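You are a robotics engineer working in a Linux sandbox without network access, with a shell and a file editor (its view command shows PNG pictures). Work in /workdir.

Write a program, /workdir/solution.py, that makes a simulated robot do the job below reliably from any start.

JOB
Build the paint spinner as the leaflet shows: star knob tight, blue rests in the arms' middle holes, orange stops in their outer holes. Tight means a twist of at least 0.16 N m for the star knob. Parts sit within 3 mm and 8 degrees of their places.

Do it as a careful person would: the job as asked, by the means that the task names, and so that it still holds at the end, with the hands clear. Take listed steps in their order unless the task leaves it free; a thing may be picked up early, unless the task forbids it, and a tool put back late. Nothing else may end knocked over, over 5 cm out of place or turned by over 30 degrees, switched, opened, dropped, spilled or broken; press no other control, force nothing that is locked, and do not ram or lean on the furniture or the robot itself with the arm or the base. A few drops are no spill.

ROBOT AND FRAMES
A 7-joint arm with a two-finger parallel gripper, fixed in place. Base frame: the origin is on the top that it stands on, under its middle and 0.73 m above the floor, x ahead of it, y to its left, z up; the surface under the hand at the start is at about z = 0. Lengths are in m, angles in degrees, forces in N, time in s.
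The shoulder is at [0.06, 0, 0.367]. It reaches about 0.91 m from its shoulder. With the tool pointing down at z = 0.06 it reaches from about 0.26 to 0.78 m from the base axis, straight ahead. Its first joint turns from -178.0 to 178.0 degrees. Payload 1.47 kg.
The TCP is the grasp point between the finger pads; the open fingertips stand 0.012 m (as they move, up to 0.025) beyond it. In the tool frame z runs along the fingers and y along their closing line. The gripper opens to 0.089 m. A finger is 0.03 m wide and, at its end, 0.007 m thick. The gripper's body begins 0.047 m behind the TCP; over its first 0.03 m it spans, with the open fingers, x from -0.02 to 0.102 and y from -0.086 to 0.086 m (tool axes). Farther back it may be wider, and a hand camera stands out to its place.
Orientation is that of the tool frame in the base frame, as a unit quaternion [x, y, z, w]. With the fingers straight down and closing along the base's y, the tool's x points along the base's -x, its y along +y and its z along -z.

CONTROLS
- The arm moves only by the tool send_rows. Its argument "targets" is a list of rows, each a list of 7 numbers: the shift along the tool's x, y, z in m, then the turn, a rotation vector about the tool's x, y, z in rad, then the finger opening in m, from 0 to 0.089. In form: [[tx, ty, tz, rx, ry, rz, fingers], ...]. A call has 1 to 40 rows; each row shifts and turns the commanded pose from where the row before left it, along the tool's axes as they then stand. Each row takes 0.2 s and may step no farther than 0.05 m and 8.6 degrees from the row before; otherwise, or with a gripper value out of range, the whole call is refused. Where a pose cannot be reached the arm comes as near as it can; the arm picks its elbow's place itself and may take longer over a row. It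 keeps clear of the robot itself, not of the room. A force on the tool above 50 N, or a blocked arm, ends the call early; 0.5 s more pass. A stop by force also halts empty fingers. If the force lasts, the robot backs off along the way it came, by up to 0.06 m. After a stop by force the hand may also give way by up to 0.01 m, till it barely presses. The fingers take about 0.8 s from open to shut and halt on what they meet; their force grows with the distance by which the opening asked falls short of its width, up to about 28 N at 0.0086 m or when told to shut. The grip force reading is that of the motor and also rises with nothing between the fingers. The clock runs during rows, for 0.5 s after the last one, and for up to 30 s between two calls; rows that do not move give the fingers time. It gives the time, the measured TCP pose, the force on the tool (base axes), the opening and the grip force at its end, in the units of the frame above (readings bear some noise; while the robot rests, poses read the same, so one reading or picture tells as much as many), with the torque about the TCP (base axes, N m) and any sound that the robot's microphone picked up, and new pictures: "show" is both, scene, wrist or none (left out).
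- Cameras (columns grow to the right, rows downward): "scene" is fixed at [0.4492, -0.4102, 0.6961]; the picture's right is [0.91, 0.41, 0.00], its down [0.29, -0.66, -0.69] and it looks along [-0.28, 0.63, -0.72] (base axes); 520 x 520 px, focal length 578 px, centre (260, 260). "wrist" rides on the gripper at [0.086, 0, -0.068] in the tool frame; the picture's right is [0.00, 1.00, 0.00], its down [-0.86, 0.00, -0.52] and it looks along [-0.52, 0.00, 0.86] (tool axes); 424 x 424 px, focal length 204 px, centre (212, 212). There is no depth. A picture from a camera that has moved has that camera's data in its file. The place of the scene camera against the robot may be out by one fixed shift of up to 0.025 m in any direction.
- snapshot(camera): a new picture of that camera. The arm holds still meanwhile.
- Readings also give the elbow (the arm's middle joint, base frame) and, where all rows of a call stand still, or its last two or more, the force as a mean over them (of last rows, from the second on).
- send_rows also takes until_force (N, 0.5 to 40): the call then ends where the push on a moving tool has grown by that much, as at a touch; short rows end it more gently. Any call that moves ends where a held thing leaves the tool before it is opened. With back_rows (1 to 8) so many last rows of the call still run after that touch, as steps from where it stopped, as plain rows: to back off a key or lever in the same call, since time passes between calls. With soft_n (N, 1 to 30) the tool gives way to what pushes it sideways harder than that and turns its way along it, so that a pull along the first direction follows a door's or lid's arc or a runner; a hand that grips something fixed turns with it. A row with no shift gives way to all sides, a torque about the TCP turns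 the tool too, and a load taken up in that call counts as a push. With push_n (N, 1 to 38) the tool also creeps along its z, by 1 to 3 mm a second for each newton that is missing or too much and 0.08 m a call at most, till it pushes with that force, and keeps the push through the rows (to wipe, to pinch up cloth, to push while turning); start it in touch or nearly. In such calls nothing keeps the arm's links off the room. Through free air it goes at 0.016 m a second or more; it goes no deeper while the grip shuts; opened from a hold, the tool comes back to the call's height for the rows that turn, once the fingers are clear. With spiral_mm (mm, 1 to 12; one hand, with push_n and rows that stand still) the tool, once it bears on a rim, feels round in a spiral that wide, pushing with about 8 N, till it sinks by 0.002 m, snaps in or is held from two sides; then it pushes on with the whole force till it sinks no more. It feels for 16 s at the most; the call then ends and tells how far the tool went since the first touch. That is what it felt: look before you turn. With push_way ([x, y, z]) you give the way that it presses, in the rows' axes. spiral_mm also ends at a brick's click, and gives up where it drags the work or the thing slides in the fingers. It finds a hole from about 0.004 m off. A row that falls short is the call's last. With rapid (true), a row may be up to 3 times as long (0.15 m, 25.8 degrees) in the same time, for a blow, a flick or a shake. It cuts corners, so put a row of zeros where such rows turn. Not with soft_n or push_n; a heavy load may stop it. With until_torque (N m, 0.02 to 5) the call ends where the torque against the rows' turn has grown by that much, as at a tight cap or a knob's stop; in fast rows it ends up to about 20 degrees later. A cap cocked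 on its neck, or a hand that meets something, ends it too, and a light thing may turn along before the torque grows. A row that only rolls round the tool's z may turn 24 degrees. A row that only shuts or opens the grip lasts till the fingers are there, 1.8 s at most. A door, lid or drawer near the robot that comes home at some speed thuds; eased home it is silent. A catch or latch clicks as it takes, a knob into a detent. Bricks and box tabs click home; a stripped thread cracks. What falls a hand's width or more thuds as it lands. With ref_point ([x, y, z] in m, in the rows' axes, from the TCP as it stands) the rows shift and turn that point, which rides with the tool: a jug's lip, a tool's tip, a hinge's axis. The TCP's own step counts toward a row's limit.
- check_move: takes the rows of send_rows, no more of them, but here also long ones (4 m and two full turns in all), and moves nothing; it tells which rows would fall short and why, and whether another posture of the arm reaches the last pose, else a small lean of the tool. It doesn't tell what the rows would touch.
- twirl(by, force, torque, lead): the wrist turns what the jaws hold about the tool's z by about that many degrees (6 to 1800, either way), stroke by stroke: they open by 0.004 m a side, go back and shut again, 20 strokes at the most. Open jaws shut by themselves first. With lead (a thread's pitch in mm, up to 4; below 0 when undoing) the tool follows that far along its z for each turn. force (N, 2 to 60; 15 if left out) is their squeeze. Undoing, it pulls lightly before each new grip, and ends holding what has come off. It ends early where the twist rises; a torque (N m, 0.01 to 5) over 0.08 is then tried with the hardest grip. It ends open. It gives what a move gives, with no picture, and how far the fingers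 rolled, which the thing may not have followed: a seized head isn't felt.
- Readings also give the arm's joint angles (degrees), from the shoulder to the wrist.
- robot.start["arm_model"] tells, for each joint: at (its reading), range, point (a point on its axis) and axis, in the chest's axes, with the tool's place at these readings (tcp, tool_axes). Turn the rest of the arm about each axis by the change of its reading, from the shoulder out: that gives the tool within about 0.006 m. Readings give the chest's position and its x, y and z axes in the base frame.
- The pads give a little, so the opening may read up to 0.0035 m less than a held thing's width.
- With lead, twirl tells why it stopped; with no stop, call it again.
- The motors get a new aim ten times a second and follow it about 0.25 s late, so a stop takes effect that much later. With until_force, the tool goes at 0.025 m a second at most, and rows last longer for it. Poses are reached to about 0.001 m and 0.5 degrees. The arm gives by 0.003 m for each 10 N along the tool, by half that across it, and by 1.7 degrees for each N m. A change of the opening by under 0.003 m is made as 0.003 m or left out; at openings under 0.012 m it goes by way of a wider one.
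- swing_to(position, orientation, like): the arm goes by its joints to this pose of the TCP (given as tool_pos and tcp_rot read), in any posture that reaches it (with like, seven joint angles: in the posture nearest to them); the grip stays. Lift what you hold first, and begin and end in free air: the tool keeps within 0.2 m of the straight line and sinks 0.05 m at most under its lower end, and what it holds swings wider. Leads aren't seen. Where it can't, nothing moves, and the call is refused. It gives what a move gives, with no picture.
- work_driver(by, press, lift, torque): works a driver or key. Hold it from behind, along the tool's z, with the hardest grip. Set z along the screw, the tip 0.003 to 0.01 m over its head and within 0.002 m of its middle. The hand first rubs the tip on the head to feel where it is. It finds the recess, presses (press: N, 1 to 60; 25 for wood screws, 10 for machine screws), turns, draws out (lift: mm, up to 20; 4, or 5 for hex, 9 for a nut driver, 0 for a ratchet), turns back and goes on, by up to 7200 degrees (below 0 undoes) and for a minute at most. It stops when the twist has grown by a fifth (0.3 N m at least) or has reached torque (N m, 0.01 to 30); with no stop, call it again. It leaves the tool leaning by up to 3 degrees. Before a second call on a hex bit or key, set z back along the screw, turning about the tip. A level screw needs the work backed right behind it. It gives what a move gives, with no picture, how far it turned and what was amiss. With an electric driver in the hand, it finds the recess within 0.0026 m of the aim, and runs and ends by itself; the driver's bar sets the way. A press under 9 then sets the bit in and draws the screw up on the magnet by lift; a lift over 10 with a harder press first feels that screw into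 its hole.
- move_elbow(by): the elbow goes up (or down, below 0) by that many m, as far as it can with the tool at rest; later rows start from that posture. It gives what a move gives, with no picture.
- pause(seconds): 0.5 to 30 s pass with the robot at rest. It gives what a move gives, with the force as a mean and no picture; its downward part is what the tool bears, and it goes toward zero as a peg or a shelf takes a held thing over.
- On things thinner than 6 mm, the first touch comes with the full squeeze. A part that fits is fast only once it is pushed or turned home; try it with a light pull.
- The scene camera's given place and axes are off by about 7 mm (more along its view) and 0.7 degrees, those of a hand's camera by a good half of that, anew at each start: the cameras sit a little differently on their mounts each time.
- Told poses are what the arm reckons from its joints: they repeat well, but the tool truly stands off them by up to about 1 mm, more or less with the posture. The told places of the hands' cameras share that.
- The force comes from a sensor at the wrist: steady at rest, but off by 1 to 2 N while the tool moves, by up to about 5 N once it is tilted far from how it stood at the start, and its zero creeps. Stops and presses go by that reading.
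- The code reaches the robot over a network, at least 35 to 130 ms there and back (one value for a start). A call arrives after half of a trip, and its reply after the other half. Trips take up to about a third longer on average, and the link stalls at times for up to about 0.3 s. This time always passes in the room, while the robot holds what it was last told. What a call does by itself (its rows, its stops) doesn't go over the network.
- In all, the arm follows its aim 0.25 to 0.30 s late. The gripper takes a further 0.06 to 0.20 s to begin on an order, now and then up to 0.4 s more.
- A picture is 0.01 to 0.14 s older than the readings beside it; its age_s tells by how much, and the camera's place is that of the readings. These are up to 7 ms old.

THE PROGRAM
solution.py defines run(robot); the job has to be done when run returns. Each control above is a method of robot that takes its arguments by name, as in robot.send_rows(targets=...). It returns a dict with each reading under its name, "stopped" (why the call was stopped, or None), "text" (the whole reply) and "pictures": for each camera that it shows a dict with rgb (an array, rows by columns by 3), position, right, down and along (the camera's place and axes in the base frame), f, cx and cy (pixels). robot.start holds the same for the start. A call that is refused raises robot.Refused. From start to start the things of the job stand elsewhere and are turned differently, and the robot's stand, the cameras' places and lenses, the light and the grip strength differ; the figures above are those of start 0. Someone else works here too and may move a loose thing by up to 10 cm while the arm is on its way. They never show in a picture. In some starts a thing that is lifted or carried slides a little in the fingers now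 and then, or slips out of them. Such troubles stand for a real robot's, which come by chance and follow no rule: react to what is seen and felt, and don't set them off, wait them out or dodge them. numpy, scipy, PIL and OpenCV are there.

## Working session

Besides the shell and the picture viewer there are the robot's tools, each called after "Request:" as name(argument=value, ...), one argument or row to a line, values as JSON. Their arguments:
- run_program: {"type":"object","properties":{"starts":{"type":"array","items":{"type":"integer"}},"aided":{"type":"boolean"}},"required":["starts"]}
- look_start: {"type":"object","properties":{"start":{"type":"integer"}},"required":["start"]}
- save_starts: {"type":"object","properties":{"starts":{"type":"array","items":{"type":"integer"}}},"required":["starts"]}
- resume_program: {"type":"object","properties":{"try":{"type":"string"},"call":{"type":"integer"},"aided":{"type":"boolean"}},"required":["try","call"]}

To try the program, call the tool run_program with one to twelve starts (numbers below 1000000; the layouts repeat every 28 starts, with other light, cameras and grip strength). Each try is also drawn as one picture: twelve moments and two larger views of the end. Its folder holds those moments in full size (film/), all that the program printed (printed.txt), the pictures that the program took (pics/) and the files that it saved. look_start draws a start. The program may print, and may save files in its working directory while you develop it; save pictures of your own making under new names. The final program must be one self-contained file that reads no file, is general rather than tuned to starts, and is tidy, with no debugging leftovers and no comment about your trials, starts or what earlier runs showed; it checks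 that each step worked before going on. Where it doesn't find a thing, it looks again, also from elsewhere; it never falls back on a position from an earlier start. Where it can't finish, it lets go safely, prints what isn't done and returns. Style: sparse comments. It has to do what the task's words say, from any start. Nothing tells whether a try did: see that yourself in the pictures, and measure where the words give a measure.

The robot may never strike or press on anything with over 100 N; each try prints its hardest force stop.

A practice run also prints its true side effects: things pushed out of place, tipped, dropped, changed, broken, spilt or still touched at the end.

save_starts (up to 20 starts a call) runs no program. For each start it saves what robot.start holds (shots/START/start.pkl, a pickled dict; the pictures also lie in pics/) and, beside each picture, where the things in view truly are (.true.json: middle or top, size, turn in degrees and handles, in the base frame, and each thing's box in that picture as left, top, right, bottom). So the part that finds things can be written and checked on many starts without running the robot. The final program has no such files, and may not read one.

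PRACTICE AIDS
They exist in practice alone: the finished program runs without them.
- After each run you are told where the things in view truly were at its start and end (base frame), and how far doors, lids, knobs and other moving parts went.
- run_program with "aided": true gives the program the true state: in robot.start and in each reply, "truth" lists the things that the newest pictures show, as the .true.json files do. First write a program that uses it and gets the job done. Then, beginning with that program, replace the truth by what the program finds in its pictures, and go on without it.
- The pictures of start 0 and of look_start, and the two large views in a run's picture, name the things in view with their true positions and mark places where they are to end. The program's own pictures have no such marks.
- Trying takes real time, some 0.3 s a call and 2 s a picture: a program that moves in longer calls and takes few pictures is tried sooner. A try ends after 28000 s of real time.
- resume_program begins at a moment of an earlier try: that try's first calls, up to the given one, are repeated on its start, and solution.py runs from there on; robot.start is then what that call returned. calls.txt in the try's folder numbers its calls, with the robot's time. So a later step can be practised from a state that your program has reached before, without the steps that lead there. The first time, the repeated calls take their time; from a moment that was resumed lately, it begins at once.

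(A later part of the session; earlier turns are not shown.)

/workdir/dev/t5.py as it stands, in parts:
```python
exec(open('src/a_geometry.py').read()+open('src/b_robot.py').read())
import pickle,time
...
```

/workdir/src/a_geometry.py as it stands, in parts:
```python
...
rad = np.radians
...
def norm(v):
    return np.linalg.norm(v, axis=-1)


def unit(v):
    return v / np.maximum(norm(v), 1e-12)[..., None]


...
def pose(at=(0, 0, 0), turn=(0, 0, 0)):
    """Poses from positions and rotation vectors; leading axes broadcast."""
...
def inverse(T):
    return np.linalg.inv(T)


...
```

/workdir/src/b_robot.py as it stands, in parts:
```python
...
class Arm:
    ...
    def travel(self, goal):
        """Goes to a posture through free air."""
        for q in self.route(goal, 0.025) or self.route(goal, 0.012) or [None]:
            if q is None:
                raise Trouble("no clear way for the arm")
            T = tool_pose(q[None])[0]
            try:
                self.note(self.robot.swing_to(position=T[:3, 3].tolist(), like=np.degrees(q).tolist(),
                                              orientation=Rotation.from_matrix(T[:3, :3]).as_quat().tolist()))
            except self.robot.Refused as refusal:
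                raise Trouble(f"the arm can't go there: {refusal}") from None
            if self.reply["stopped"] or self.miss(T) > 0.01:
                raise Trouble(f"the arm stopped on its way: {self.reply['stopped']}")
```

View /workdir/pics/m.png

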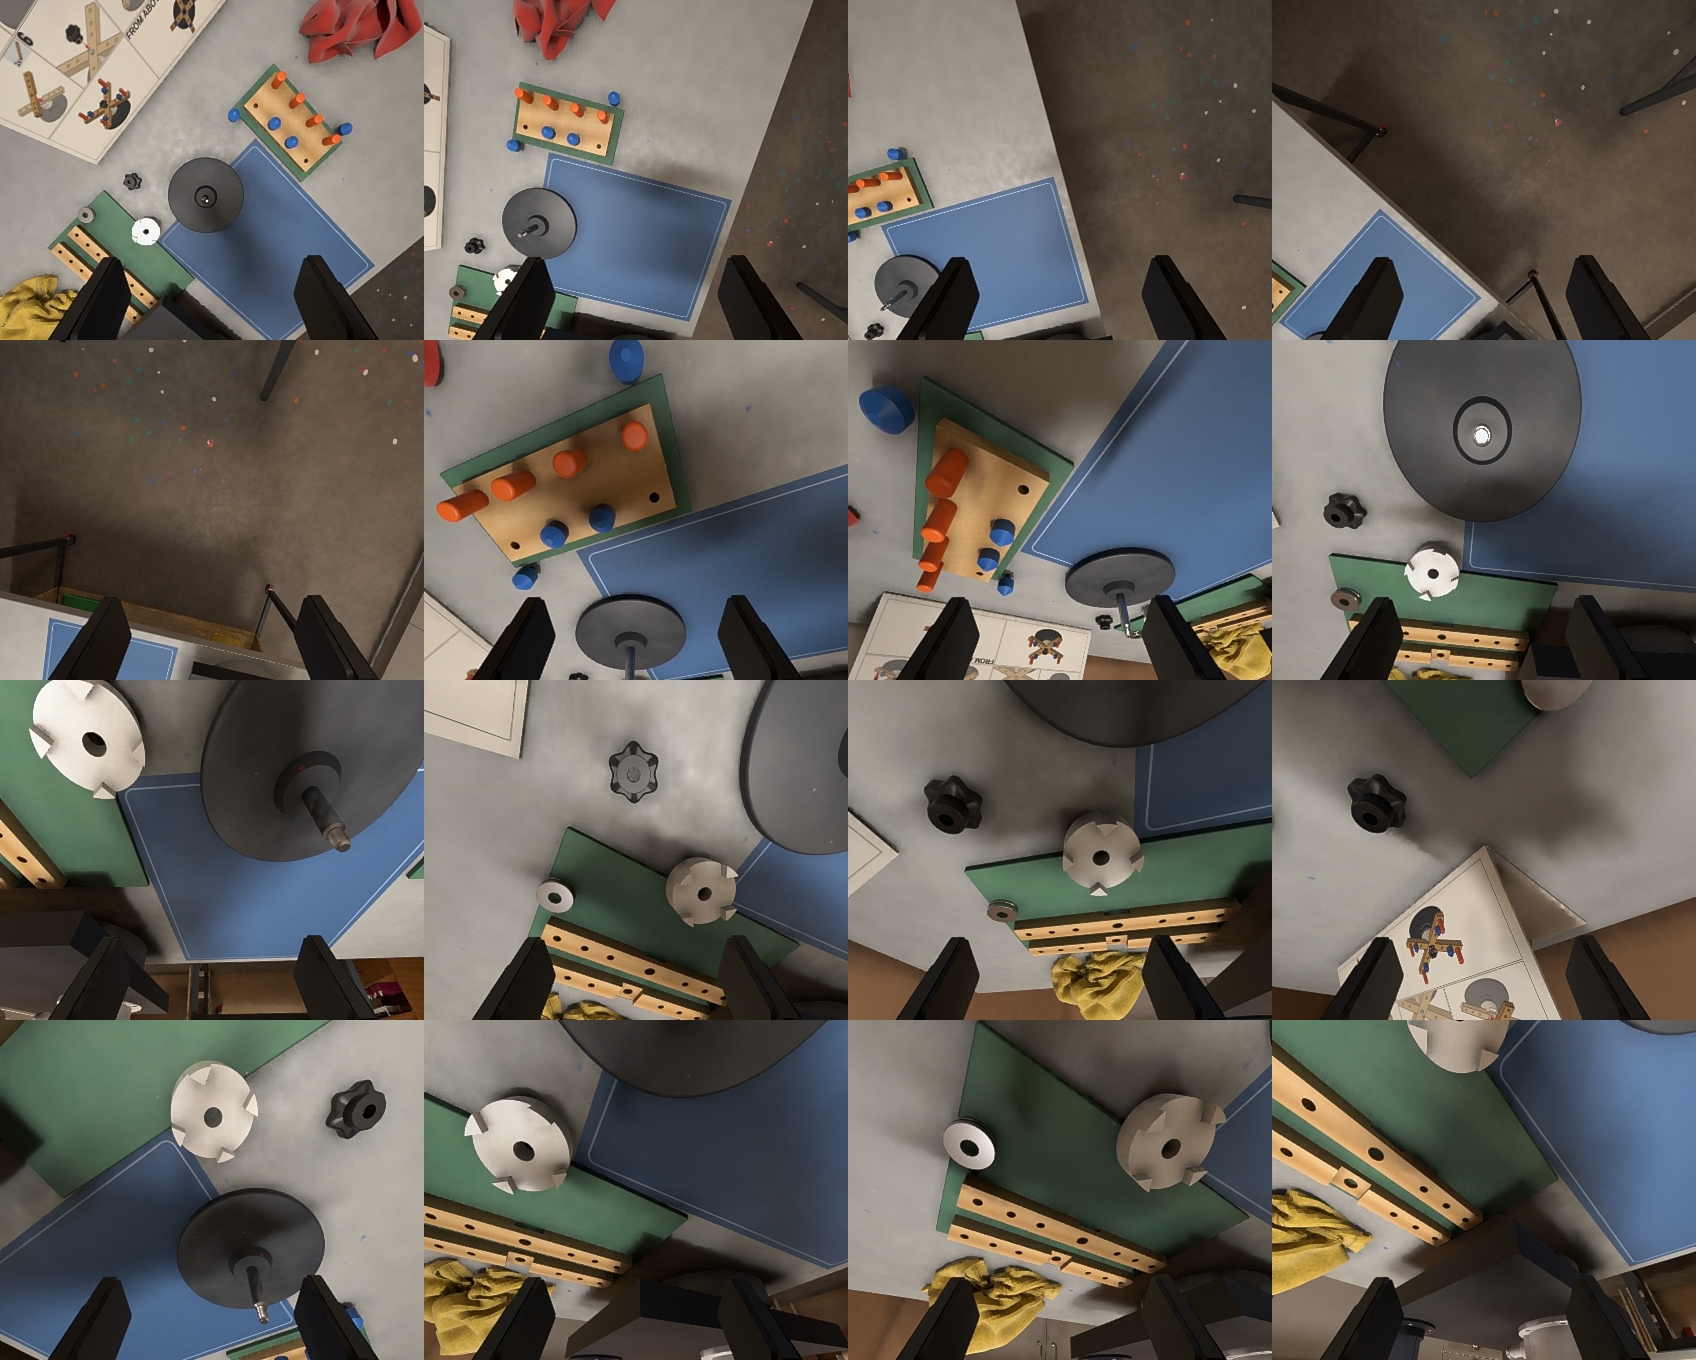

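Request:
run_program(
  starts=[0,2,3,9,11,13,14,17,19,20,22,27],
  aided=true,
)

```text
start 0: the program ran to its end; ended at 74 s after 70 calls; force stops 0; side effects: none; picture: runs/009_start0/film.png
truly, at the start (base frame, m): spinner foot middle [0.226, 0.184, 0.043], turned -45.0 degrees; spinner hub middle [0.124, 0.365, 0.024], turned 102.0 degrees; spinner arm middle [0.004, 0.406, 0.015], turned 56.0 degrees; spinner arm middle [0.05, 0.375, 0.015], turned 56.0 degrees; blue canvas rest middle [0.354, -0.089, 0.017], turned 137.0 degrees; blue canvas rest middle [0.33, 0.018, 0.027], turned -45.0 degrees; blue canvas rest middle [0.363, 0.052, 0.027], turned -45.0 degrees; blue canvas rest middle [0.482, 0.064, 0.017], turned -54.0 degrees; orange canvas stop middle [0.331, -0.051, 0.034], turned -45.0 degrees; orange canvas stop middle [0.365, -0.017, 0.034], turned -45.0 degrees; orange canvas stop middle [0.399, 0.017, 0.034], turned -45.0 degrees; orange canvas stop middle [0.445, 0.091, 0.024], turned -88.0 degrees; star knob middle [0.229, 0.385, 0.012], turned 83.0 degrees; peg board middle [0.364, 0.018, 0.011], turned -45.0 degrees; red tea towel middle [0.56, -0.097, 0.019], its own corners [[0.561, -0.046, 0.001], [0.475, -0.085, 0.024], [0.479, -0.14, 0.003], [0.655, -0.185, 0.001]], 33% lying open; spinner leaflet middle [0.433, 0.4, 0.133], turned -44.0 degrees
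truly, at the end (base frame, m): spinner foot middle [0.226, 0.184, 0.043], turned -45.0 degrees; spinner hub middle [0.124, 0.365, 0.024], turned 102.0 degrees; spinner arm middle [0.004, 0.406, 0.015], turned 56.0 degrees; spinner arm middle [0.05, 0.375, 0.015], turned 56.0 degrees; blue canvas rest middle [0.354, -0.089, 0.017], turned 137.0 degrees; blue canvas rest middle [0.33, 0.018, 0.027], turned -45.0 degrees; blue canvas rest middle [0.363, 0.052, 0.027], turned -45.0 degrees; blue canvas rest middle [0.482, 0.064, 0.017], turned -54.0 degrees; orange canvas stop middle [0.331, -0.051, 0.034], turned -45.0 degrees; orange canvas stop middle [0.365, -0.017, 0.034], turned -45.0 degrees; orange canvas stop middle [0.399, 0.017, 0.034], turned -45.0 degrees; orange canvas stop middle [0.445, 0.091, 0.024], turned -88.0 degrees; star knob middle [0.229, 0.385, 0.012], turned 83.0 degrees; yellow t-shirt middle [-0.054, 0.575, 0.031], its own corners (two of the hem, then the upper outer ends) [[-0.084, 0.589, 0.009], [-0.071, 0.566, 0.001], [-0.073, 0.472, 0.001], [-0.002, 0.664, 0.002]], the middle of its top edge [-0.011, 0.556, 0.002], 21% lying open; spinner parts board middle [0.06, 0.368, 0.004], turned -34.0 degrees
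35 shots

start 2: the program ran to its end; ended at 85 s after 72 calls; force stops 0; side effects: none; picture: runs/009_start2/film.png
truly, at the start (base frame, m): spinner foot middle [0.226, 0.184, 0.043], turned -45.0 degrees; thrust bearing middle [0.023, 0.27, 0.013], turned -55.0 degrees; spinner hub middle [0.111, 0.316, 0.024], turned -22.0 degrees; spinner arm middle [0.024, 0.425, 0.015], turned 35.0 degrees; spinner arm middle [0.056, 0.379, 0.015], turned 35.0 degrees; blue canvas rest middle [0.252, -0.025, 0.017], turned 80.0 degrees; blue canvas rest middle [0.33, 0.018, 0.027], turned -45.0 degrees; blue canvas rest middle [0.363, 0.052, 0.027], turned -45.0 degrees; blue canvas rest middle [0.361, 0.108, 0.017], turned 160.0 degrees; orange canvas stop middle [0.331, -0.051, 0.034], turned -45.0 degrees; orange canvas stop middle [0.365, -0.017, 0.034], turned -45.0 degrees; orange canvas stop middle [0.399, 0.017, 0.034], turned -45.0 degrees; orange canvas stop middle [0.457, 0.11, 0.008], turned 135.0 degrees; star knob middle [0.216, 0.376, 0.02], turned -70.0 degrees; peg board middle [0.364, 0.018, 0.011], turned -45.0 degrees; spinner leaflet middle [0.385, 0.43, 0.133], turned -46.0 degrees
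truly, at the end (base frame, m): spinner foot middle [0.226, 0.184, 0.043], turned -45.0 degrees; thrust bearing middle [0.023, 0.27, 0.013], turned -55.0 degrees; spinner hub middle [0.111, 0.316, 0.024], turned -22.0 degrees; spinner arm middle [0.024, 0.425, 0.015], turned 35.0 degrees; spinner arm middle [0.056, 0.379, 0.015], turned 35.0 degrees; blue canvas rest middle [0.252, -0.025, 0.017], turned 80.0 degrees; blue canvas rest middle [0.33, 0.018, 0.027], turned -45.0 degrees; orange canvas stop middle [0.331, -0.051, 0.034], turned -45.0 degrees; orange canvas stop middle [0.365, -0.017, 0.034], turned -45.0 degrees; orange canvas stop middle [0.457, 0.11, 0.008], turned 135.0 degrees; star knob middle [0.216, 0.376, 0.02], turned -70.0 degrees; spinner parts board middle [0.063, 0.369, 0.004], turned -55.0 degrees; yellow t-shirt middle [-0.054, 0.575, 0.031], its own corners (two of the hem, then the upper outer ends) [[-0.084, 0.589, 0.009], [-0.071, 0.566, 0.001], [-0.073, 0.472, 0.001], [-0.002, 0.664, 0.002]], the middle of its top edge [-0.011, 0.556, 0.002], 21% lying open; spinner leaflet middle [0.385, 0.43, 0.133], turned -46.0 degrees
36 shots

start 3: the program ran to its end; ended at 73 s after 71 calls; force stops 0; side effects: none; picture: runs/009_start3/film.png
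truly, at the start (base frame, m): spinner foot middle [0.29, -0.43, 0.043], turned -90.0 degrees; thrust bearing middle [0.217, -0.221, 0.013], turned -94.0 degrees; spinner hub middle [0.297, -0.224, 0.024], turned -94.0 degrees; spinner arm middle [0.316, -0.102, 0.015], turned -4.0 degrees; spinner arm middle [0.312, -0.158, 0.015], turned -4.0 degrees; blue canvas rest middle [0.087, -0.602, 0.011], turned 84.0 degrees; blue canvas rest middle [0.25, -0.609, 0.027], turned -97.0 degrees; blue canvas rest middle [0.298, -0.615, 0.027], turned -97.0 degrees; blue canvas rest middle [0.346, -0.621, 0.027], turned -97.0 degrees; orange canvas stop middle [0.196, -0.653, 0.034], turned -97.0 degrees; orange canvas stop middle [0.244, -0.659, 0.034], turned -97.0 degrees; orange canvas stop middle [0.292, -0.665, 0.034], turned -97.0 degrees; orange canvas stop middle [0.408, -0.615, 0.008], turned -92.0 degrees; star knob middle [0.404, -0.268, 0.02], turned 59.0 degrees; spinner parts board middle [0.311, -0.17, 0.004], turned -94.0 degrees; peg board middle [0.271, -0.637, 0.011], turned -97.0 degrees
truly, at the end (base frame, m): spinner foot middle [0.29, -0.43, 0.043], turned -90.0 degrees; thrust bearing middle [0.217, -0.221, 0.013], turned -94.0 degrees; spinner arm middle [0.316, -0.102, 0.015], turned -4.0 degrees; spinner arm middle [0.312, -0.158, 0.015], turned -4.0 degrees; blue canvas rest middle [0.087, -0.602, 0.011], turned 84.0 degrees; blue canvas rest middle [0.25, -0.609, 0.027], turned -97.0 degrees; blue canvas rest middle [0.298, -0.615, 0.027], turned -97.0 degrees; blue canvas rest middle [0.346, -0.621, 0.027], turned -97.0 degrees; orange canvas stop middle [0.196, -0.653, 0.034], turned -97.0 degrees; orange canvas stop middle [0.244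, -0.659, 0.034], turned -97.0 degrees; orange canvas stop middle [0.292, -0.665, 0.034], turned -97.0 degrees; orange canvas stop middle [0.408, -0.615, 0.008], turned -92.0 degrees; peg board middle [0.271, -0.637, 0.011], turned -97.0 degrees; red tea towel middle [0.328, -0.865, 0.019], its own corners [[0.364, -0.829, 0.001], [0.276, -0.796, 0.024], [0.24, -0.837, 0.003], [0.332, -0.994, 0.001]], 33% lying open; spinner parts board middle [0.311, -0.17, 0.004], turned -94.0 degrees
35 shots

start 9: the program ran to its end; ended at 77 s after 66 calls; force stops 0; side effects: none; picture: runs/009_start9/film.png
truly, at the start (base frame, m): spinner foot middle [0.226, 0.184, 0.043], turned -45.0 degrees; thrust bearing middle [0.136, 0.351, 0.013], turned 7.0 degrees; spinner hub middle [0.093, 0.303, 0.024], turned -43.0 degrees; spinner arm middle [0.004, 0.436, 0.014], turned -129.0 degrees; spinner arm middle [0.051, 0.356, 0.015], turned 47.0 degrees; blue canvas rest middle [0.278, -0.059, 0.017], turned 1.0 degrees; blue canvas rest middle [0.325, 0.025, 0.027], turned -49.0 degrees; blue canvas rest middle [0.361, 0.057, 0.027], turned -49.0 degrees; blue canvas rest middle [0.397, 0.088, 0.027], turned -49.0 degrees; orange canvas stop middle [0.321, -0.044, 0.034], turned -49.0 degrees; orange canvas stop middle [0.357, -0.012, 0.034], turned -49.0 degrees; orange canvas stop middle [0.394, 0.019, 0.034], turned -49.0 degrees; orange canvas stop middle [0.44, 0.078, 0.032], turned -129.0 degrees; star knob middle [0.184, 0.398, 0.02], turned -133.0 degrees; spinner leaflet middle [0.408, 0.409, 0.133], turned -52.0 degrees; peg board middle [0.359, 0.022, 0.011], turned -49.0 degrees
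truly, at the end (base frame, m): spinner foot middle [0.226, 0.184, 0.043], turned -45.0 degrees; thrust bearing middle [0.136, 0.351, 0.013], turned 7.0 degrees; spinner hub middle [0.093, 0.303, 0.024], turned -43.0 degrees; spinner arm middle [0.004, 0.436, 0.014], turned -129.0 degrees; spinner arm middle [0.051, 0.356, 0.015], turned 47.0 degrees; blue canvas rest middle [0.278, -0.059, 0.017], turned 1.0 degrees; blue canvas rest middle [0.325, 0.025, 0.027], turned -49.0 degrees; blue canvas rest middle [0.361, 0.057, 0.027], turned -49.0 degrees; blue canvas rest middle [0.397, 0.088, 0.027], turned -49.0 degrees; orange canvas stop middle [0.321, -0.044, 0.034], turned -49.0 degrees; orange canvas stop middle [0.357, -0.012, 0.034], turned -49.0 degrees; orange canvas stop middle [0.394, 0.019, 0.034], turned -49.0 degrees; orange canvas stop middle [0.44, 0.078, 0.032], turned -129.0 degrees; star knob middle [0.184, 0.398, 0.02], turned -133.0 degrees; yellow t-shirt middle [-0.054, 0.575, 0.031], its own corners (two of the hem, then the upper outer ends) [[-0.084, 0.589, 0.009], [-0.071, 0.566, 0.001], [-0.073, 0.472, 0.001], [-0.002, 0.664, 0.002]], the middle of its top edge [-0.011, 0.556, 0.002], 21% lying open; spinner parts board middle [0.06, 0.348, 0.004], turned -43.0 degrees
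33 shots

start 11: the program ran to its end; ended at 89 s after 73 calls; force stops 0; side effects: none; picture: runs/009_start11/film.png
truly, at the start (base frame, m): spinner foot middle [0.226, 0.184, 0.043], turned -45.0 degrees; thrust bearing middle [0.047, 0.279, 0.013], turned 43.0 degrees; spinner hub middle [0.086, 0.322, 0.024], turned -43.0 degrees; spinner arm middle [0.003, 0.414, 0.015], turned 47.0 degrees; spinner arm middle [0.044, 0.375, 0.015], turned 47.0 degrees; blue canvas rest middle [0.253, 0.017, 0.011], turned 66.0 degrees; blue canvas rest middle [0.33, 0.018, 0.027], turned -45.0 degrees; blue canvas rest middle [0.363, 0.052, 0.027], turned -45.0 degrees; blue canvas rest middle [0.367, 0.104, 0.017], turned 140.0 degrees; orange canvas stop middle [0.331, -0.051, 0.034], turned -45.0 degrees; orange canvas stop middle [0.365, -0.017, 0.034], turned -45.0 degrees; orange canvas stop middle [0.399, 0.017, 0.034], turned -45.0 degrees; orange canvas stop middle [0.428, 0.117, 0.024], turned -16.0 degrees; star knob middle [0.151, 0.349, 0.02], turned -78.0 degrees; spinner leaflet middle [0.41, 0.392, 0.133], turned -49.0 degrees; peg board middle [0.364, 0.018, 0.011], turned -45.0 degrees
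truly, at the end (base frame, m): spinner foot middle [0.226, 0.184, 0.043], turned -45.0 degrees; thrust bearing middle [0.047, 0.279, 0.013], turned 43.0 degrees; spinner hub middle [0.086, 0.322, 0.024], turned -43.0 degrees; spinner arm middle [0.003, 0.414, 0.015], turned 47.0 degrees; spinner arm middle [0.044, 0.375, 0.015], turned 47.0 degrees; blue canvas rest middle [0.253, 0.017, 0.011], turned 66.0 degrees; blue canvas rest middle [0.33, 0.018, 0.027], turned -45.0 degrees; blue canvas rest middle [0.363, 0.052, 0.027], turned -45.0 degrees; blue canvas rest middle [0.367, 0.104, 0.017], turned 140.0 degrees; orange canvas stop middle [0.331, -0.051, 0.034], turned -45.0 degrees; orange canvas stop middle [0.365, -0.017, 0.034], turned -45.0 degrees; orange canvas stop middle [0.399, 0.017, 0.034], turned -45.0 degrees; orange canvas stop middle [0.428, 0.117, 0.024], turned -16.0 degrees; star knob middle [0.151, 0.349, 0.02], turned -78.0 degrees; yellow t-shirt middle [-0.054, 0.575, 0.031], its own corners (two of the hem, then the upper outer ends) [[-0.084, 0.589, 0.009], [-0.071, 0.566, 0.001], [-0.073, 0.472, 0.001], [-0.002, 0.664, 0.002]], the middle of its top edge [-0.011, 0.556, 0.002], 21% lying open; spinner parts board middle [0.053, 0.367, 0.004], turned -43.0 degrees
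36 shots

start 13: the program ran to its end; ended at 77 s after 68 calls; force stops 0; side effects: none; picture: runs/009_start13/film.png
truly, at the start (base frame, m): spinner foot middle [0.438, -0.028, 0.043], turned -45.0 degrees; thrust bearing middle [0.247, 0.052, 0.013], turned -45.0 degrees; spinner hub middle [0.317, 0.099, 0.024], turned -149.0 degrees; spinner arm middle [0.251, 0.253, 0.015], turned -139.0 degrees; spinner arm middle [0.261, 0.165, 0.015], turned 45.0 degrees; blue canvas rest middle [0.477, -0.218, 0.025], turned -112.0 degrees; blue canvas rest middle [0.542, -0.194, 0.027], turned -45.0 degrees; blue canvas rest middle [0.576, -0.16, 0.027], turned -45.0 degrees; blue canvas rest middle [0.585, -0.08, 0.014], turned -99.0 degrees; orange canvas stop middle [0.543, -0.263, 0.034], turned -45.0 degrees; orange canvas stop middle [0.577, -0.229, 0.034], turned -45.0 degrees; orange canvas stop middle [0.611, -0.195, 0.034], turned -45.0 degrees; orange canvas stop middle [0.645, -0.161, 0.034], turned -45.0 degrees; star knob middle [0.429, 0.225, 0.017], turned 137.0 degrees; peg board middle [0.576, -0.194, 0.011], turned -45.0 degrees
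truly, at the end (base frame, m): spinner foot middle [0.438, -0.028, 0.043], turned -45.0 degrees; thrust bearing middle [0.247, 0.052, 0.013], turned -45.0 degrees; spinner hub middle [0.317, 0.099, 0.024], turned -149.0 degrees; spinner arm middle [0.251, 0.253, 0.015], turned -139.0 degrees; spinner arm middle [0.261, 0.165, 0.015], turned 45.0 degrees; blue canvas rest middle [0.477, -0.218, 0.025], turned -112.0 degrees; blue canvas rest middle [0.542, -0.194, 0.027], turned -45.0 degrees; blue canvas rest middle [0.576, -0.16, 0.027], turned -45.0 degrees; blue canvas rest middle [0.585, -0.08, 0.014], turned -99.0 degrees; orange canvas stop middle [0.543, -0.263, 0.034], turned -45.0 degrees; orange canvas stop middle [0.577, -0.229, 0.034], turned -45.0 degrees; orange canvas stop middle [0.611, -0.195, 0.034], turned -45.0 degrees; orange canvas stop middle [0.645, -0.161, 0.034], turned -45.0 degrees; star knob middle [0.429, 0.225, 0.017], turned 137.0 degrees; peg board middle [0.576, -0.194, 0.011], turned -45.0 degrees; red tea towel middle [0.772, -0.309, 0.019], its own corners [[0.773, -0.258, 0.001], [0.687, -0.297, 0.024], [0.691, -0.352, 0.003], [0.867, -0.397, 0.001]], 33% lying open
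34 shots

start 14: the program ran to its end; ended at 78 s after 71 calls; force stops 0; side effects: none; picture: runs/009_start14/film.png
truly, at the start (base frame, m): spinner foot middle [0.226, 0.184, 0.043], turned -45.0 degrees; thrust bearing middle [0.181, 0.445, 0.011], turned 157.0 degrees; spinner hub middle [0.07, 0.334, 0.024], turned -44.0 degrees; spinner arm middle [-0.011, 0.427, 0.015], turned 46.0 degrees; spinner arm middle [0.029, 0.388, 0.015], turned 46.0 degrees; blue canvas rest middle [0.243, -0.023, 0.017], turned -94.0 degrees; blue canvas rest middle [0.33, 0.018, 0.027], turned -45.0 degrees; blue canvas rest middle [0.445, 0.004, 0.017], turned -78.0 degrees; blue canvas rest middle [0.397, 0.086, 0.027], turned -45.0 degrees; orange canvas stop middle [0.331, -0.051, 0.034], turned -45.0 degrees; orange canvas stop middle [0.365, -0.017, 0.034], turned -45.0 degrees; orange canvas stop middle [0.399, 0.017, 0.034], turned -45.0 degrees; orange canvas stop middle [0.455, 0.091, 0.01], turned -48.0 degrees; star knob middle [0.134, 0.398, 0.02], turned -44.0 degrees; peg board middle [0.364, 0.018, 0.011], turned -45.0 degrees; red tea towel middle [0.56, -0.097, 0.019], its own corners [[0.561, -0.046, 0.001], [0.475, -0.085, 0.024], [0.479, -0.14, 0.003], [0.655, -0.185, 0.001]], 33% lying open
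truly, at the end (base frame, m): spinner foot middle [0.226, 0.184, 0.043], turned -45.0 degrees; thrust bearing middle [0.181, 0.445, 0.011], turned 157.0 degrees; spinner hub middle [0.07, 0.334, 0.024], turned -44.0 degrees; spinner arm middle [-0.011, 0.427, 0.015], turned 46.0 degrees; spinner arm middle [0.029, 0.388, 0.015], turned 46.0 degrees; blue canvas rest middle [0.243, -0.023, 0.017], turned -94.0 degrees; blue canvas rest middle [0.33, 0.018, 0.027], turned -45.0 degrees; blue canvas rest middle [0.445, 0.004, 0.017], turned -78.0 degrees; blue canvas rest middle [0.397, 0.086, 0.027], turned -45.0 degrees; orange canvas stop middle [0.331, -0.051, 0.034], turned -45.0 degrees; orange canvas stop middle [0.365, -0.017, 0.034], turned -45.0 degrees; orange canvas stop middle [0.399, 0.017, 0.034], turned -45.0 degrees; orange canvas stop middle [0.455, 0.091, 0.01], turned -48.0 degrees; star knob middle [0.134, 0.398, 0.02], turned -44.0 degrees; yellow t-shirt middle [-0.054, 0.575, 0.031], its own corners (two of the hem, then the upper outer ends) [[-0.084, 0.589, 0.009], [-0.071, 0.566, 0.001], [-0.073, 0.472, 0.001], [-0.002, 0.664, 0.002]], the middle of its top edge [-0.011, 0.556, 0.002], 21% lying open; spinner parts board middle [0.038, 0.38, 0.004], turned -44.0 degrees
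36 shots

start 17: the program ran to its end; ended at 85 s after 66 calls; force stops 0; side effects: none; picture: runs/009_start17/film.png
truly, at the start (base frame, m): spinner foot middle [0.226, 0.184, 0.043], turned -45.0 degrees; thrust bearing middle [0.026, 0.25, 0.013], turned -45.0 degrees; spinner hub middle [0.112, 0.286, 0.024], turned 132.0 degrees; spinner arm middle [0.069, 0.49, 0.015], turned 33.0 degrees; spinner arm middle [0.04, 0.364, 0.015], turned 45.0 degrees; blue canvas rest middle [0.288, -0.064, 0.017], turned 49.0 degrees; blue canvas rest middle [0.33, 0.025, 0.027], turned -49.0 degrees; blue canvas rest middle [0.367, 0.057, 0.027], turned -49.0 degrees; blue canvas rest middle [0.403, 0.088, 0.027], turned -49.0 degrees; orange canvas stop middle [0.327, -0.044, 0.034], turned -49.0 degrees; orange canvas stop middle [0.363, -0.013, 0.034], turned -49.0 degrees; orange canvas stop middle [0.399, 0.019, 0.034], turned -49.0 degrees; orange canvas stop middle [0.383, 0.126, 0.024], turned -1.0 degrees; star knob middle [0.16, 0.338, 0.02], turned 14.0 degrees; red tea towel middle [0.56, -0.097, 0.019], its own corners [[0.561, -0.046, 0.001], [0.475, -0.085, 0.024], [0.479, -0.14, 0.003], [0.655, -0.185, 0.001]], 33% lying open; peg board middle [0.365, 0.022, 0.011], turned -49.0 degrees
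truly, at the end (base frame, m): spinner foot middle [0.226, 0.184, 0.043], turned -45.0 degrees; thrust bearing middle [0.026, 0.25, 0.013], turned -45.0 degrees; spinner arm middle [0.069, 0.49, 0.015], turned 33.0 degrees; spinner arm middle [0.04, 0.364, 0.015], turned 45.0 degrees; blue canvas rest middle [0.288, -0.064, 0.017], turned 49.0 degrees; blue canvas rest middle [0.33, 0.025, 0.027], turned -49.0 degrees; blue canvas rest middle [0.367, 0.057, 0.027], turned -49.0 degrees; orange canvas stop middle [0.327, -0.044, 0.034], turned -49.0 degrees; orange canvas stop middle [0.363, -0.013, 0.034], turned -49.0 degrees; orange canvas stop middle [0.399, 0.019, 0.034], turned -49.0 degrees; spinner parts board middle [0.049, 0.355, 0.004], turned -45.0 degrees; yellow t-shirt middle [-0.054, 0.575, 0.031], its own corners (two of the hem, then the upper outer ends) [[-0.084, 0.589, 0.009], [-0.071, 0.566, 0.001], [-0.073, 0.472, 0.001], [-0.002, 0.664, 0.002]], the middle of its top edge [-0.011, 0.556, 0.002], 21% lying open
33 shots

start 19: the program ran to its end; ended at 68 s after 59 calls; force stops 0; side effects: none; picture: runs/009_start19/film.png
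truly, at the start (base frame, m): spinner foot middle [0.226, 0.184, 0.043], turned -45.0 degrees; thrust bearing middle [0.043, 0.251, 0.013], turned -41.0 degrees; spinner hub middle [0.16, 0.363, 0.024], turned -21.0 degrees; spinner arm middle [0.007, 0.402, 0.015], turned 49.0 degrees; spinner arm middle [0.049, 0.365, 0.015], turned 49.0 degrees; blue canvas rest middle [0.285, 0.008, 0.027], turned -53.0 degrees; blue canvas rest middle [0.323, 0.037, 0.027], turned -53.0 degrees; blue canvas rest middle [0.361, 0.066, 0.027], turned -53.0 degrees; blue canvas rest middle [0.399, 0.096, 0.027], turned -53.0 degrees; orange canvas stop middle [0.315, -0.032, 0.034], turned -53.0 degrees; orange canvas stop middle [0.353, -0.002, 0.034], turned -53.0 degrees; orange canvas stop middle [0.391, 0.027, 0.034], turned -53.0 degrees; orange canvas stop middle [0.429, 0.056, 0.034], turned -53.0 degrees; star knob middle [0.228, 0.41, 0.015], turned 130.0 degrees; spinner parts board middle [0.058, 0.357, 0.004], turned -41.0 degrees; spinner leaflet middle [0.494, 0.312, 0.133], turned -50.0 degrees
truly, at the end (base frame, m): spinner foot middle [0.226, 0.184, 0.043], turned -45.0 degrees; thrust bearing middle [0.043, 0.251, 0.013], turned -41.0 degrees; spinner hub middle [0.16, 0.363, 0.024], turned -21.0 degrees; spinner arm middle [0.007, 0.402, 0.015], turned 49.0 degrees; spinner arm middle [0.049, 0.365, 0.015], turned 49.0 degrees; blue canvas rest middle [0.285, 0.008, 0.027], turned -53.0 degrees; blue canvas rest middle [0.323, 0.037, 0.027], turned -53.0 degrees; blue canvas rest middle [0.361, 0.066, 0.027], turned -53.0 degrees; blue canvas rest middle [0.399, 0.096, 0.027], turned -53.0 degrees; orange canvas stop middle [0.315, -0.032, 0.034],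 turned -53.0 degrees; orange canvas stop middle [0.353, -0.002, 0.034], turned -53.0 degrees; orange canvas stop middle [0.391, 0.027, 0.034], turned -53.0 degrees; orange canvas stop middle [0.429, 0.056, 0.034], turned -53.0 degrees; star knob middle [0.228, 0.41, 0.015], turned 130.0 degrees; yellow t-shirt middle [-0.054, 0.575, 0.031], its own corners (two of the hem, then the upper outer ends) [[-0.084, 0.589, 0.009], [-0.071, 0.566, 0.001], [-0.073, 0.472, 0.001], [-0.002, 0.664, 0.002]], the middle of its top edge [-0.011, 0.556, 0.002], 21% lying open; spinner parts board middle [0.058, 0.357, 0.004], turned -41.0 degrees
29 shots

start 20: the program ran to its end; ended at 76 s after 75 calls; force stops 0; side effects: none; picture: runs/009_start20/film.png
truly, at the start (base frame, m): spinner foot middle [0.29, -0.43, 0.043], turned -90.0 degrees; thrust bearing middle [0.192, -0.221, 0.013], turned -91.0 degrees; spinner hub middle [0.289, -0.224, 0.024], turned 163.0 degrees; spinner arm middle [0.284, -0.096, 0.015], turned -1.0 degrees; spinner arm middle [0.283, -0.152, 0.015], turned -1.0 degrees; blue canvas rest middle [0.175, -0.581, 0.011], turned -162.0 degrees; blue canvas rest middle [0.246, -0.62, 0.027], turned -90.0 degrees; blue canvas rest middle [0.304, -0.713, 0.017], turned 112.0 degrees; blue canvas rest middle [0.378, -0.702, 0.017], turned -66.0 degrees; orange canvas stop middle [0.198, -0.67, 0.034], turned -90.0 degrees; orange canvas stop middle [0.246, -0.67, 0.034], turned -90.0 degrees; orange canvas stop middle [0.294, -0.67, 0.034], turned -90.0 degrees; orange canvas stop middle [0.378, -0.659, 0.024], turned -157.0 degrees; star knob middle [0.377, -0.299, 0.012], turned -108.0 degrees; spinner parts board middle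 [0.283, -0.164, 0.004], turned -91.0 degrees
truly, at the end (base frame, m): spinner foot middle [0.29, -0.43, 0.043], turned -90.0 degrees; thrust bearing middle [0.192, -0.221, 0.013], turned -91.0 degrees; spinner hub middle [0.289, -0.224, 0.024], turned 163.0 degrees; spinner arm middle [0.284, -0.096, 0.015], turned -1.0 degrees; spinner arm middle [0.283, -0.152, 0.015], turned -1.0 degrees; blue canvas rest middle [0.175, -0.581, 0.011], turned -162.0 degrees; blue canvas rest middle [0.246, -0.62, 0.027], turned -90.0 degrees; blue canvas rest middle [0.304, -0.713, 0.017], turned 112.0 degrees; blue canvas rest middle [0.378, -0.702, 0.017], turned -66.0 degrees; orange canvas stop middle [0.198, -0.67, 0.034], turned -90.0 degrees; orange canvas stop middle [0.246, -0.67, 0.034], turned -90.0 degrees; orange canvas stop middle [0.294, -0.67, 0.034], turned -90.0 degrees; orange canvas stop middle [0.378, -0.659, 0.024], turned -157.0 degrees; star knob middle [0.377, -0.299, 0.012], turned -108.0 degrees; peg board middle [0.27, -0.645, 0.011], turned -90.0 degrees; spinner parts board middle [0.283, -0.164, 0.004], turned -91.0 degrees
38 shots

start 22: the program ran to its end; ended at 85 s after 76 calls; force stops 0; side effects: none; picture: runs/009_start22/film.png
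truly, at the start (base frame, m): spinner foot middle [0.226, 0.184, 0.043], turned -45.0 degrees; spinner hub middle [0.098, 0.307, 0.024], turned -21.0 degrees; spinner arm middle [-0.001, 0.403, 0.015], turned 42.0 degrees; spinner arm middle [0.037, 0.361, 0.015], turned 42.0 degrees; blue canvas rest middle [0.252, 0.0, 0.017], turned 43.0 degrees; blue canvas rest middle [0.395, -0.046, 0.017], turned 145.0 degrees; blue canvas rest middle [0.363, 0.052, 0.027], turned -45.0 degrees; blue canvas rest middle [0.403, 0.143, 0.017], turned -46.0 degrees; orange canvas stop middle [0.304, -0.086, 0.01], turned -57.0 degrees; orange canvas stop middle [0.365, -0.017, 0.034], turned -45.0 degrees; orange canvas stop middle [0.399, 0.017, 0.034], turned -45.0 degrees; orange canvas stop middle [0.433, 0.051, 0.034], turned -45.0 degrees; star knob middle [0.183, 0.369, 0.02], turned -51.0 degrees; spinner leaflet middle [0.349, 0.449, 0.133], turned -42.0 degrees; peg board middle [0.364, 0.018, 0.011], turned -45.0 degrees
truly, at the end (base frame, m): spinner foot middle [0.226, 0.184, 0.043], turned -45.0 degrees; thrust bearing middle [0.017, 0.249, 0.013], turned -48.0 degrees; spinner hub middle [0.098, 0.307, 0.024], turned -21.0 degrees; spinner arm middle [-0.001, 0.403, 0.015], turned 42.0 degrees; spinner arm middle [0.037, 0.361, 0.015], turned 42.0 degrees; blue canvas rest middle [0.252, 0.0, 0.017], turned 43.0 degrees; blue canvas rest middle [0.395, -0.046, 0.017], turned 145.0 degrees; blue canvas rest middle [0.363, 0.052, 0.027], turned -45.0 degrees; blue canvas rest middle [0.403, 0.143, 0.017], turned -46.0 degrees; orange canvas stop middle [0.304, -0.086, 0.01], turned -57.0 degrees; orange canvas stop middle [0.365, -0.017, 0.034], turned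 -45.0 degrees; orange canvas stop middle [0.399, 0.017, 0.034], turned -45.0 degrees; orange canvas stop middle [0.433, 0.051, 0.034], turned -45.0 degrees; star knob middle [0.183, 0.369, 0.02], turned -51.0 degrees; spinner parts board middle [0.045, 0.352, 0.004], turned -48.0 degrees; yellow t-shirt middle [-0.054, 0.575, 0.031], its own corners (two of the hem, then the upper outer ends) [[-0.084, 0.589, 0.009], [-0.071, 0.566, 0.001], [-0.073, 0.472, 0.001], [-0.002, 0.664, 0.002]], the middle of its top edge [-0.011, 0.556, 0.002], 21% lying open
38 shots

start 27: the program ran to its end; ended at 80 s after 70 calls; force stops 0; side effects: none; picture: runs/009_start27/film.png
truly, at the start (base frame, m): spinner foot middle [0.226, 0.184, 0.043], turned -45.0 degrees; thrust bearing middle [0.033, 0.248, 0.013], turned -47.0 degrees; spinner hub middle [0.116, 0.289, 0.024], turned 128.0 degrees; spinner arm middle [0.028, 0.426, 0.015], turned 48.0 degrees; spinner arm middle [0.051, 0.36, 0.015], turned 43.0 degrees; blue canvas rest middle [0.241, -0.025, 0.017], turned -110.0 degrees; blue canvas rest middle [0.394, -0.047, 0.017], turned 131.0 degrees; blue canvas rest middle [0.363, 0.052, 0.027], turned -45.0 degrees; blue canvas rest middle [0.399, 0.147, 0.017], turned 111.0 degrees; orange canvas stop middle [0.331, -0.051, 0.034], turned -45.0 degrees; orange canvas stop middle [0.365, -0.017, 0.034], turned -45.0 degrees; orange canvas stop middle [0.399, 0.017, 0.034], turned -45.0 degrees; orange canvas stop middle [0.433, 0.051, 0.034], turned -45.0 degrees; star knob middle [0.183, 0.396, 0.02], turned 86.0 degrees; red tea towel middle [0.56, -0.097, 0.019], its own corners [[0.561, -0.046, 0.001], [0.475, -0.085, 0.024],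 [0.479, -0.14, 0.003], [0.655, -0.185, 0.001]], 33% lying open; peg board middle [0.364, 0.018, 0.011], turned -45.0 degrees
truly, at the end (base frame, m): spinner foot middle [0.226, 0.184, 0.043], turned -45.0 degrees; thrust bearing middle [0.033, 0.248, 0.013], turned -47.0 degrees; spinner hub middle [0.116, 0.289, 0.024], turned 128.0 degrees; spinner arm middle [0.028, 0.426, 0.015], turned 48.0 degrees; spinner arm middle [0.051, 0.36, 0.015], turned 43.0 degrees; blue canvas rest middle [0.241, -0.025, 0.017], turned -110.0 degrees; blue canvas rest middle [0.394, -0.047, 0.017], turned 131.0 degrees; blue canvas rest middle [0.363, 0.052, 0.027], turned -45.0 degrees; blue canvas rest middle [0.399, 0.147, 0.017], turned 111.0 degrees; orange canvas stop middle [0.331, -0.051, 0.034], turned -45.0 degrees; orange canvas stop middle [0.365, -0.017, 0.034], turned -45.0 degrees; orange canvas stop middle [0.399, 0.017, 0.034], turned -45.0 degrees; orange canvas stop middle [0.433, 0.051, 0.034], turned -45.0 degrees; star knob middle [0.183, 0.396, 0.02], turned 86.0 degrees; peg board middle [0.364, 0.018, 0.011], turned -45.0 degrees; red tea towel middle [0.56, -0.097, 0.019], its own corners [[0.561, -0.046, 0.001], [0.475, -0.085, 0.024], [0.479, -0.14, 0.003], [0.655, -0.185, 0.001]], 33% lying open
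35 shots
```

```bash
cd /workdir
cat > dev/cal1.py <<'EOF'
exec(open('src/a_geometry.py').read()+open('src/b_robot.py').read())
import pickle,glob,time,sys
np.set_printoptions(precision=2,suppress=True,linewidth=200)
def told(pic):
    T=np.eye(4); T[:3]=np.c_[pic['right'],pic['down'],pic['along'],pic['position']]; return T
def holes(rgb):
    im=cv2.GaussianBlur(rgb.astype('f4'),(0,0),0.6)
    k=cv2.getStructuringElement(cv2.MORPH_ELLIPSE,(21,21))
    w=np.maximum(im[...,0]-0.6*im[...,2],0)
    top=cv2.morphologyEx(w,cv2.MORPH_CLOSE,k)
    depth=1-w/(top+3)
    n,lab,st,cen=cv2.connectedComponentsWithStats(((depth>0.4)&(top>15)).astype('u1'))
    out=[]
    for i in range(1,n):
        x,y,ww,hh,a=st[i]
        if not(8<=a<=400) or x<4 or y<4 or x+ww>420 or y+hh>420: continue
        sl=np.s_[y-4:y+hh+4,x-4:x+ww+4]; m=(lab[sl]==i).astype('u1')
        mo=cv2.moments(m,True); det=(mo['mu20']/a+1/12)*(mo['mu02']/a+1/12)-(mo['mu11']/a)**2
        if a/(4*np.pi*np.sqrt(det))<0.93 or max(ww,hh)>2.2*min(ww,hh): continue
        d1=cv2.dilate(m,np.ones((3,3)));d2=cv2.dilate(d1,np.ones((3,3)));ring=im[sl][(d2>0)&(d1==0)]
        r,g,b=np.median(ring,0)
        if not(r>1.15*g and g>1.2*b and r<1.8*g) or np.percentile(ring[:,0],10)<0.75*r: continue
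        level=np.median(w[sl][(d2>0)&(d1==0)])
        wt=np.clip((0.8-w[sl]/level)/0.35,0,1)*d1
        yy,xx=np.mgrid[sl]; out.append(((wt*xx).sum()/wt.sum()+0.5,(wt*yy).sum()/wt.sum()+0.5))
    return np.array(out).reshape(-1,2)
def calib(shots,verbose=True):
    obs=[];pts=[]
    for k,s in enumerate(shots):
        C=told(s['pic'])
        for uv in holes(s['pic']['rgb']):
            n=(uv-212)/s['pic']['f']; ray=C[:3,:3]@np.r_[n,1]
            if unit(ray)[2]>-0.6: continue
            t=(0.021-C[2,3])/ray[2]
            if t>0.34: continue
            p=C[:3,3]+t*ray
            j=next((j for j,q in enumerate(pts) if norm(np.mean(q,0)-p)<0.012),len(pts))
            if j==len(pts): pts.append([])
            pts[j].append(p); obs.append((k,j,*n))
    keep=[j for j,p in enumerate(pts) if len(p)>=3]; obs=np.array([(k,keep.index(j),a,b) for k,j,a,b in obs if j in keep])
    P0=np.array([np.mean(pts[j],0) for j in keep]); Cs=np.array([told(s['pic']) for s in shots])[obs[:,0].astype(int)]; J=obs[:,1].astype(int)
    def res(x):
        C=Cs@pose(x[:3]*1e-3,rad(x[3:6])); P=P0+x[6:].reshape(-1,3)*1e-3
        l=np.einsum('nji,nj->ni',C[:,:3,:3],P[J]-C[:,:3,3])
        return np.r_[((l[:,:2]/l[:,2:]-obs[:,2:])*204).ravel(),x[:3]/4*0.3,x[3:6]/0.4*0.3]
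    r=least_squares(res,np.zeros(6+P0.size),loss='soft_l1',f_scale=0.4)
    e=norm(r.fun[:-6].reshape(-1,2)); cov=np.linalg.inv(r.jac.T@r.jac)*0.3**2
    P=P0+r.x[6:].reshape(-1,3)*1e-3
    if verbose: print(len(obs),len(P),'views',len(set(obs[:,0])),'mount',r.x[:6],'sd',np.sqrt(np.diag(cov))[:6],'med err',np.median(e).round(2),'z',np.median(P[:,2]*1000).round(2))
    return pose(r.x[:3]*1e-3,rad(r.x[3:6])),P
if __name__=='__main__':
  M={}
  for f in sorted(glob.glob('runs/00[89]_start*/data.pkl')):
    d=pickle.load(open(f,'rb')); print(f[5:16],end=' ')
    M[f],P=calib(d['shots'])
    if 'start3/' in f:
        print(P[np.lexsort((P[:,0],P[:,1].round(1)))]*1000)
        print(np.std([(inverse(s['T'])@told(s['pic']))[:3,3] for s in d['shots']],0)*1000)
  pickle.dump(M,open('dev/mounts.pkl','wb'))
EOF
python3 dev/cal1.py
```

```text
008_start16 93 14 views 20 mount [ 0.93 -0.53  7.12 -0.03 -0.31  0.64] sd [0.14 0.25 0.15 0.04 0.04 0.02] med err 0.19 z 21.38
008_start23 106 14 views 28 mount [ 2.44  1.97  0.59  0.26 -0.25 -0.28] sd [0.13 0.23 0.12 0.05 0.03 0.02] med err 0.19 z 21.77
009_start0/ 127 15 views 24 mount [ 0.74  0.4  -1.76  0.49  0.08 -0.04] sd [0.12 0.2  0.12 0.04 0.03 0.02] med err 0.18 z 21.86
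009_start11 118 16 views 24 mount [ 1.96 -0.59 -0.8   0.04 -0.03 -0.09] sd [0.15 0.24 0.18 0.05 0.03 0.03] med err 0.28 z 22.28
009_start13 112 15 views 22 mount [ 0.14  1.03  3.34 -0.4   0.16 -0.13] sd [0.17 0.25 0.15 0.06 0.04 0.02] med err 0.16 z 21.65
009_start14 104 17 views 25 mount [ 1.68 -0.93 11.62  0.22 -0.16  0.22] sd [0.16 0.24 0.15 0.05 0.04 0.03] med err 0.22 z 21.33
009_start17 93 13 views 18 mount [0.92 1.17 2.78 0.12 0.24 0.08] sd [0.14 0.24 0.15 0.04 0.04 0.03] med err 0.18 z 21.69
009_start19 107 13 views 13 mount [-2.94  4.5  -7.14  0.15  0.05  0.38] sd [0.13 0.23 0.14 0.04 0.03 0.02] med err 0.15 z 22.18
009_start2/ 145 18 views 26 mount [ 3.09 -0.69 -6.1  -0.29 -0.03  0.14] sd [0.14 0.2  0.12 0.04 0.03 0.03] med err 0.25 z 22.03
009_start20 109 20 views 23 mount [ 5.22  3.58  6.84 -0.04  0.19  0.18] sd [0.19 0.29 0.15 0.06 0.05 0.03] med err 0.17 z 21.92
009_start22 162 20 views 28 mount [ 0.58 -2.92 -2.04  0.49  0.32 -0.12] sd [0.1  0.18 0.11 0.04 0.03 0.02] med err 0.17 z 21.56
009_start27 132 17 views 25 mount [ 2.88  1.55  2.8  -0.38  0.    0.53] sd [0.11 0.22 0.12 0.04 0.03 0.02] med err 0.14 z 21.3
009_start3/ 121 16 views 19 mount [-0.53  1.93  5.74 -0.25 -0.21  0.13] sd [0.17 0.23 0.14 0.05 0.04 0.02] med err 0.16 z 21.31
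[[ 340.3  -669.11   21.24]
 [ 203.89 -601.58   21.13]
 [ 232.8  -150.65   21.39]
 [ 262.74 -152.8    21.34]
 [ 312.63 -156.43   21.16]
 [ 362.59 -160.1    21.37]
 [ 392.41 -162.24   21.25]
 [ 422.36 -164.44   21.29]
 [ 202.8  -148.38   21.21]
 [ 206.9   -92.68   21.32]
 [ 236.83  -94.83   21.3 ]
 [ 266.84  -97.01   21.31]
 [ 316.69 -100.63   14.05]
 [ 366.54 -104.22   21.32]
 [ 396.48 -106.44   21.34]
 [ 426.41 -108.65   21.38]]
[0.99 0.9  0.37]
009_start9/ 86 14 views 20 mount [-0.02 -0.59 -5.77  0.54  0.14  0.1 ] sd [0.17 0.31 0.16 0.06 0.04 0.03] med err 0.16 z 21.08/workdir/dev/cal1.py:25: RuntimeWarning: invalid value encountered in scalar divide
  yy,xx=np.mgrid[sl]; out.append(((wt*xx).sum()/wt.sum()+0.5,(wt*yy).sum()/wt.sum()+0.5))
```

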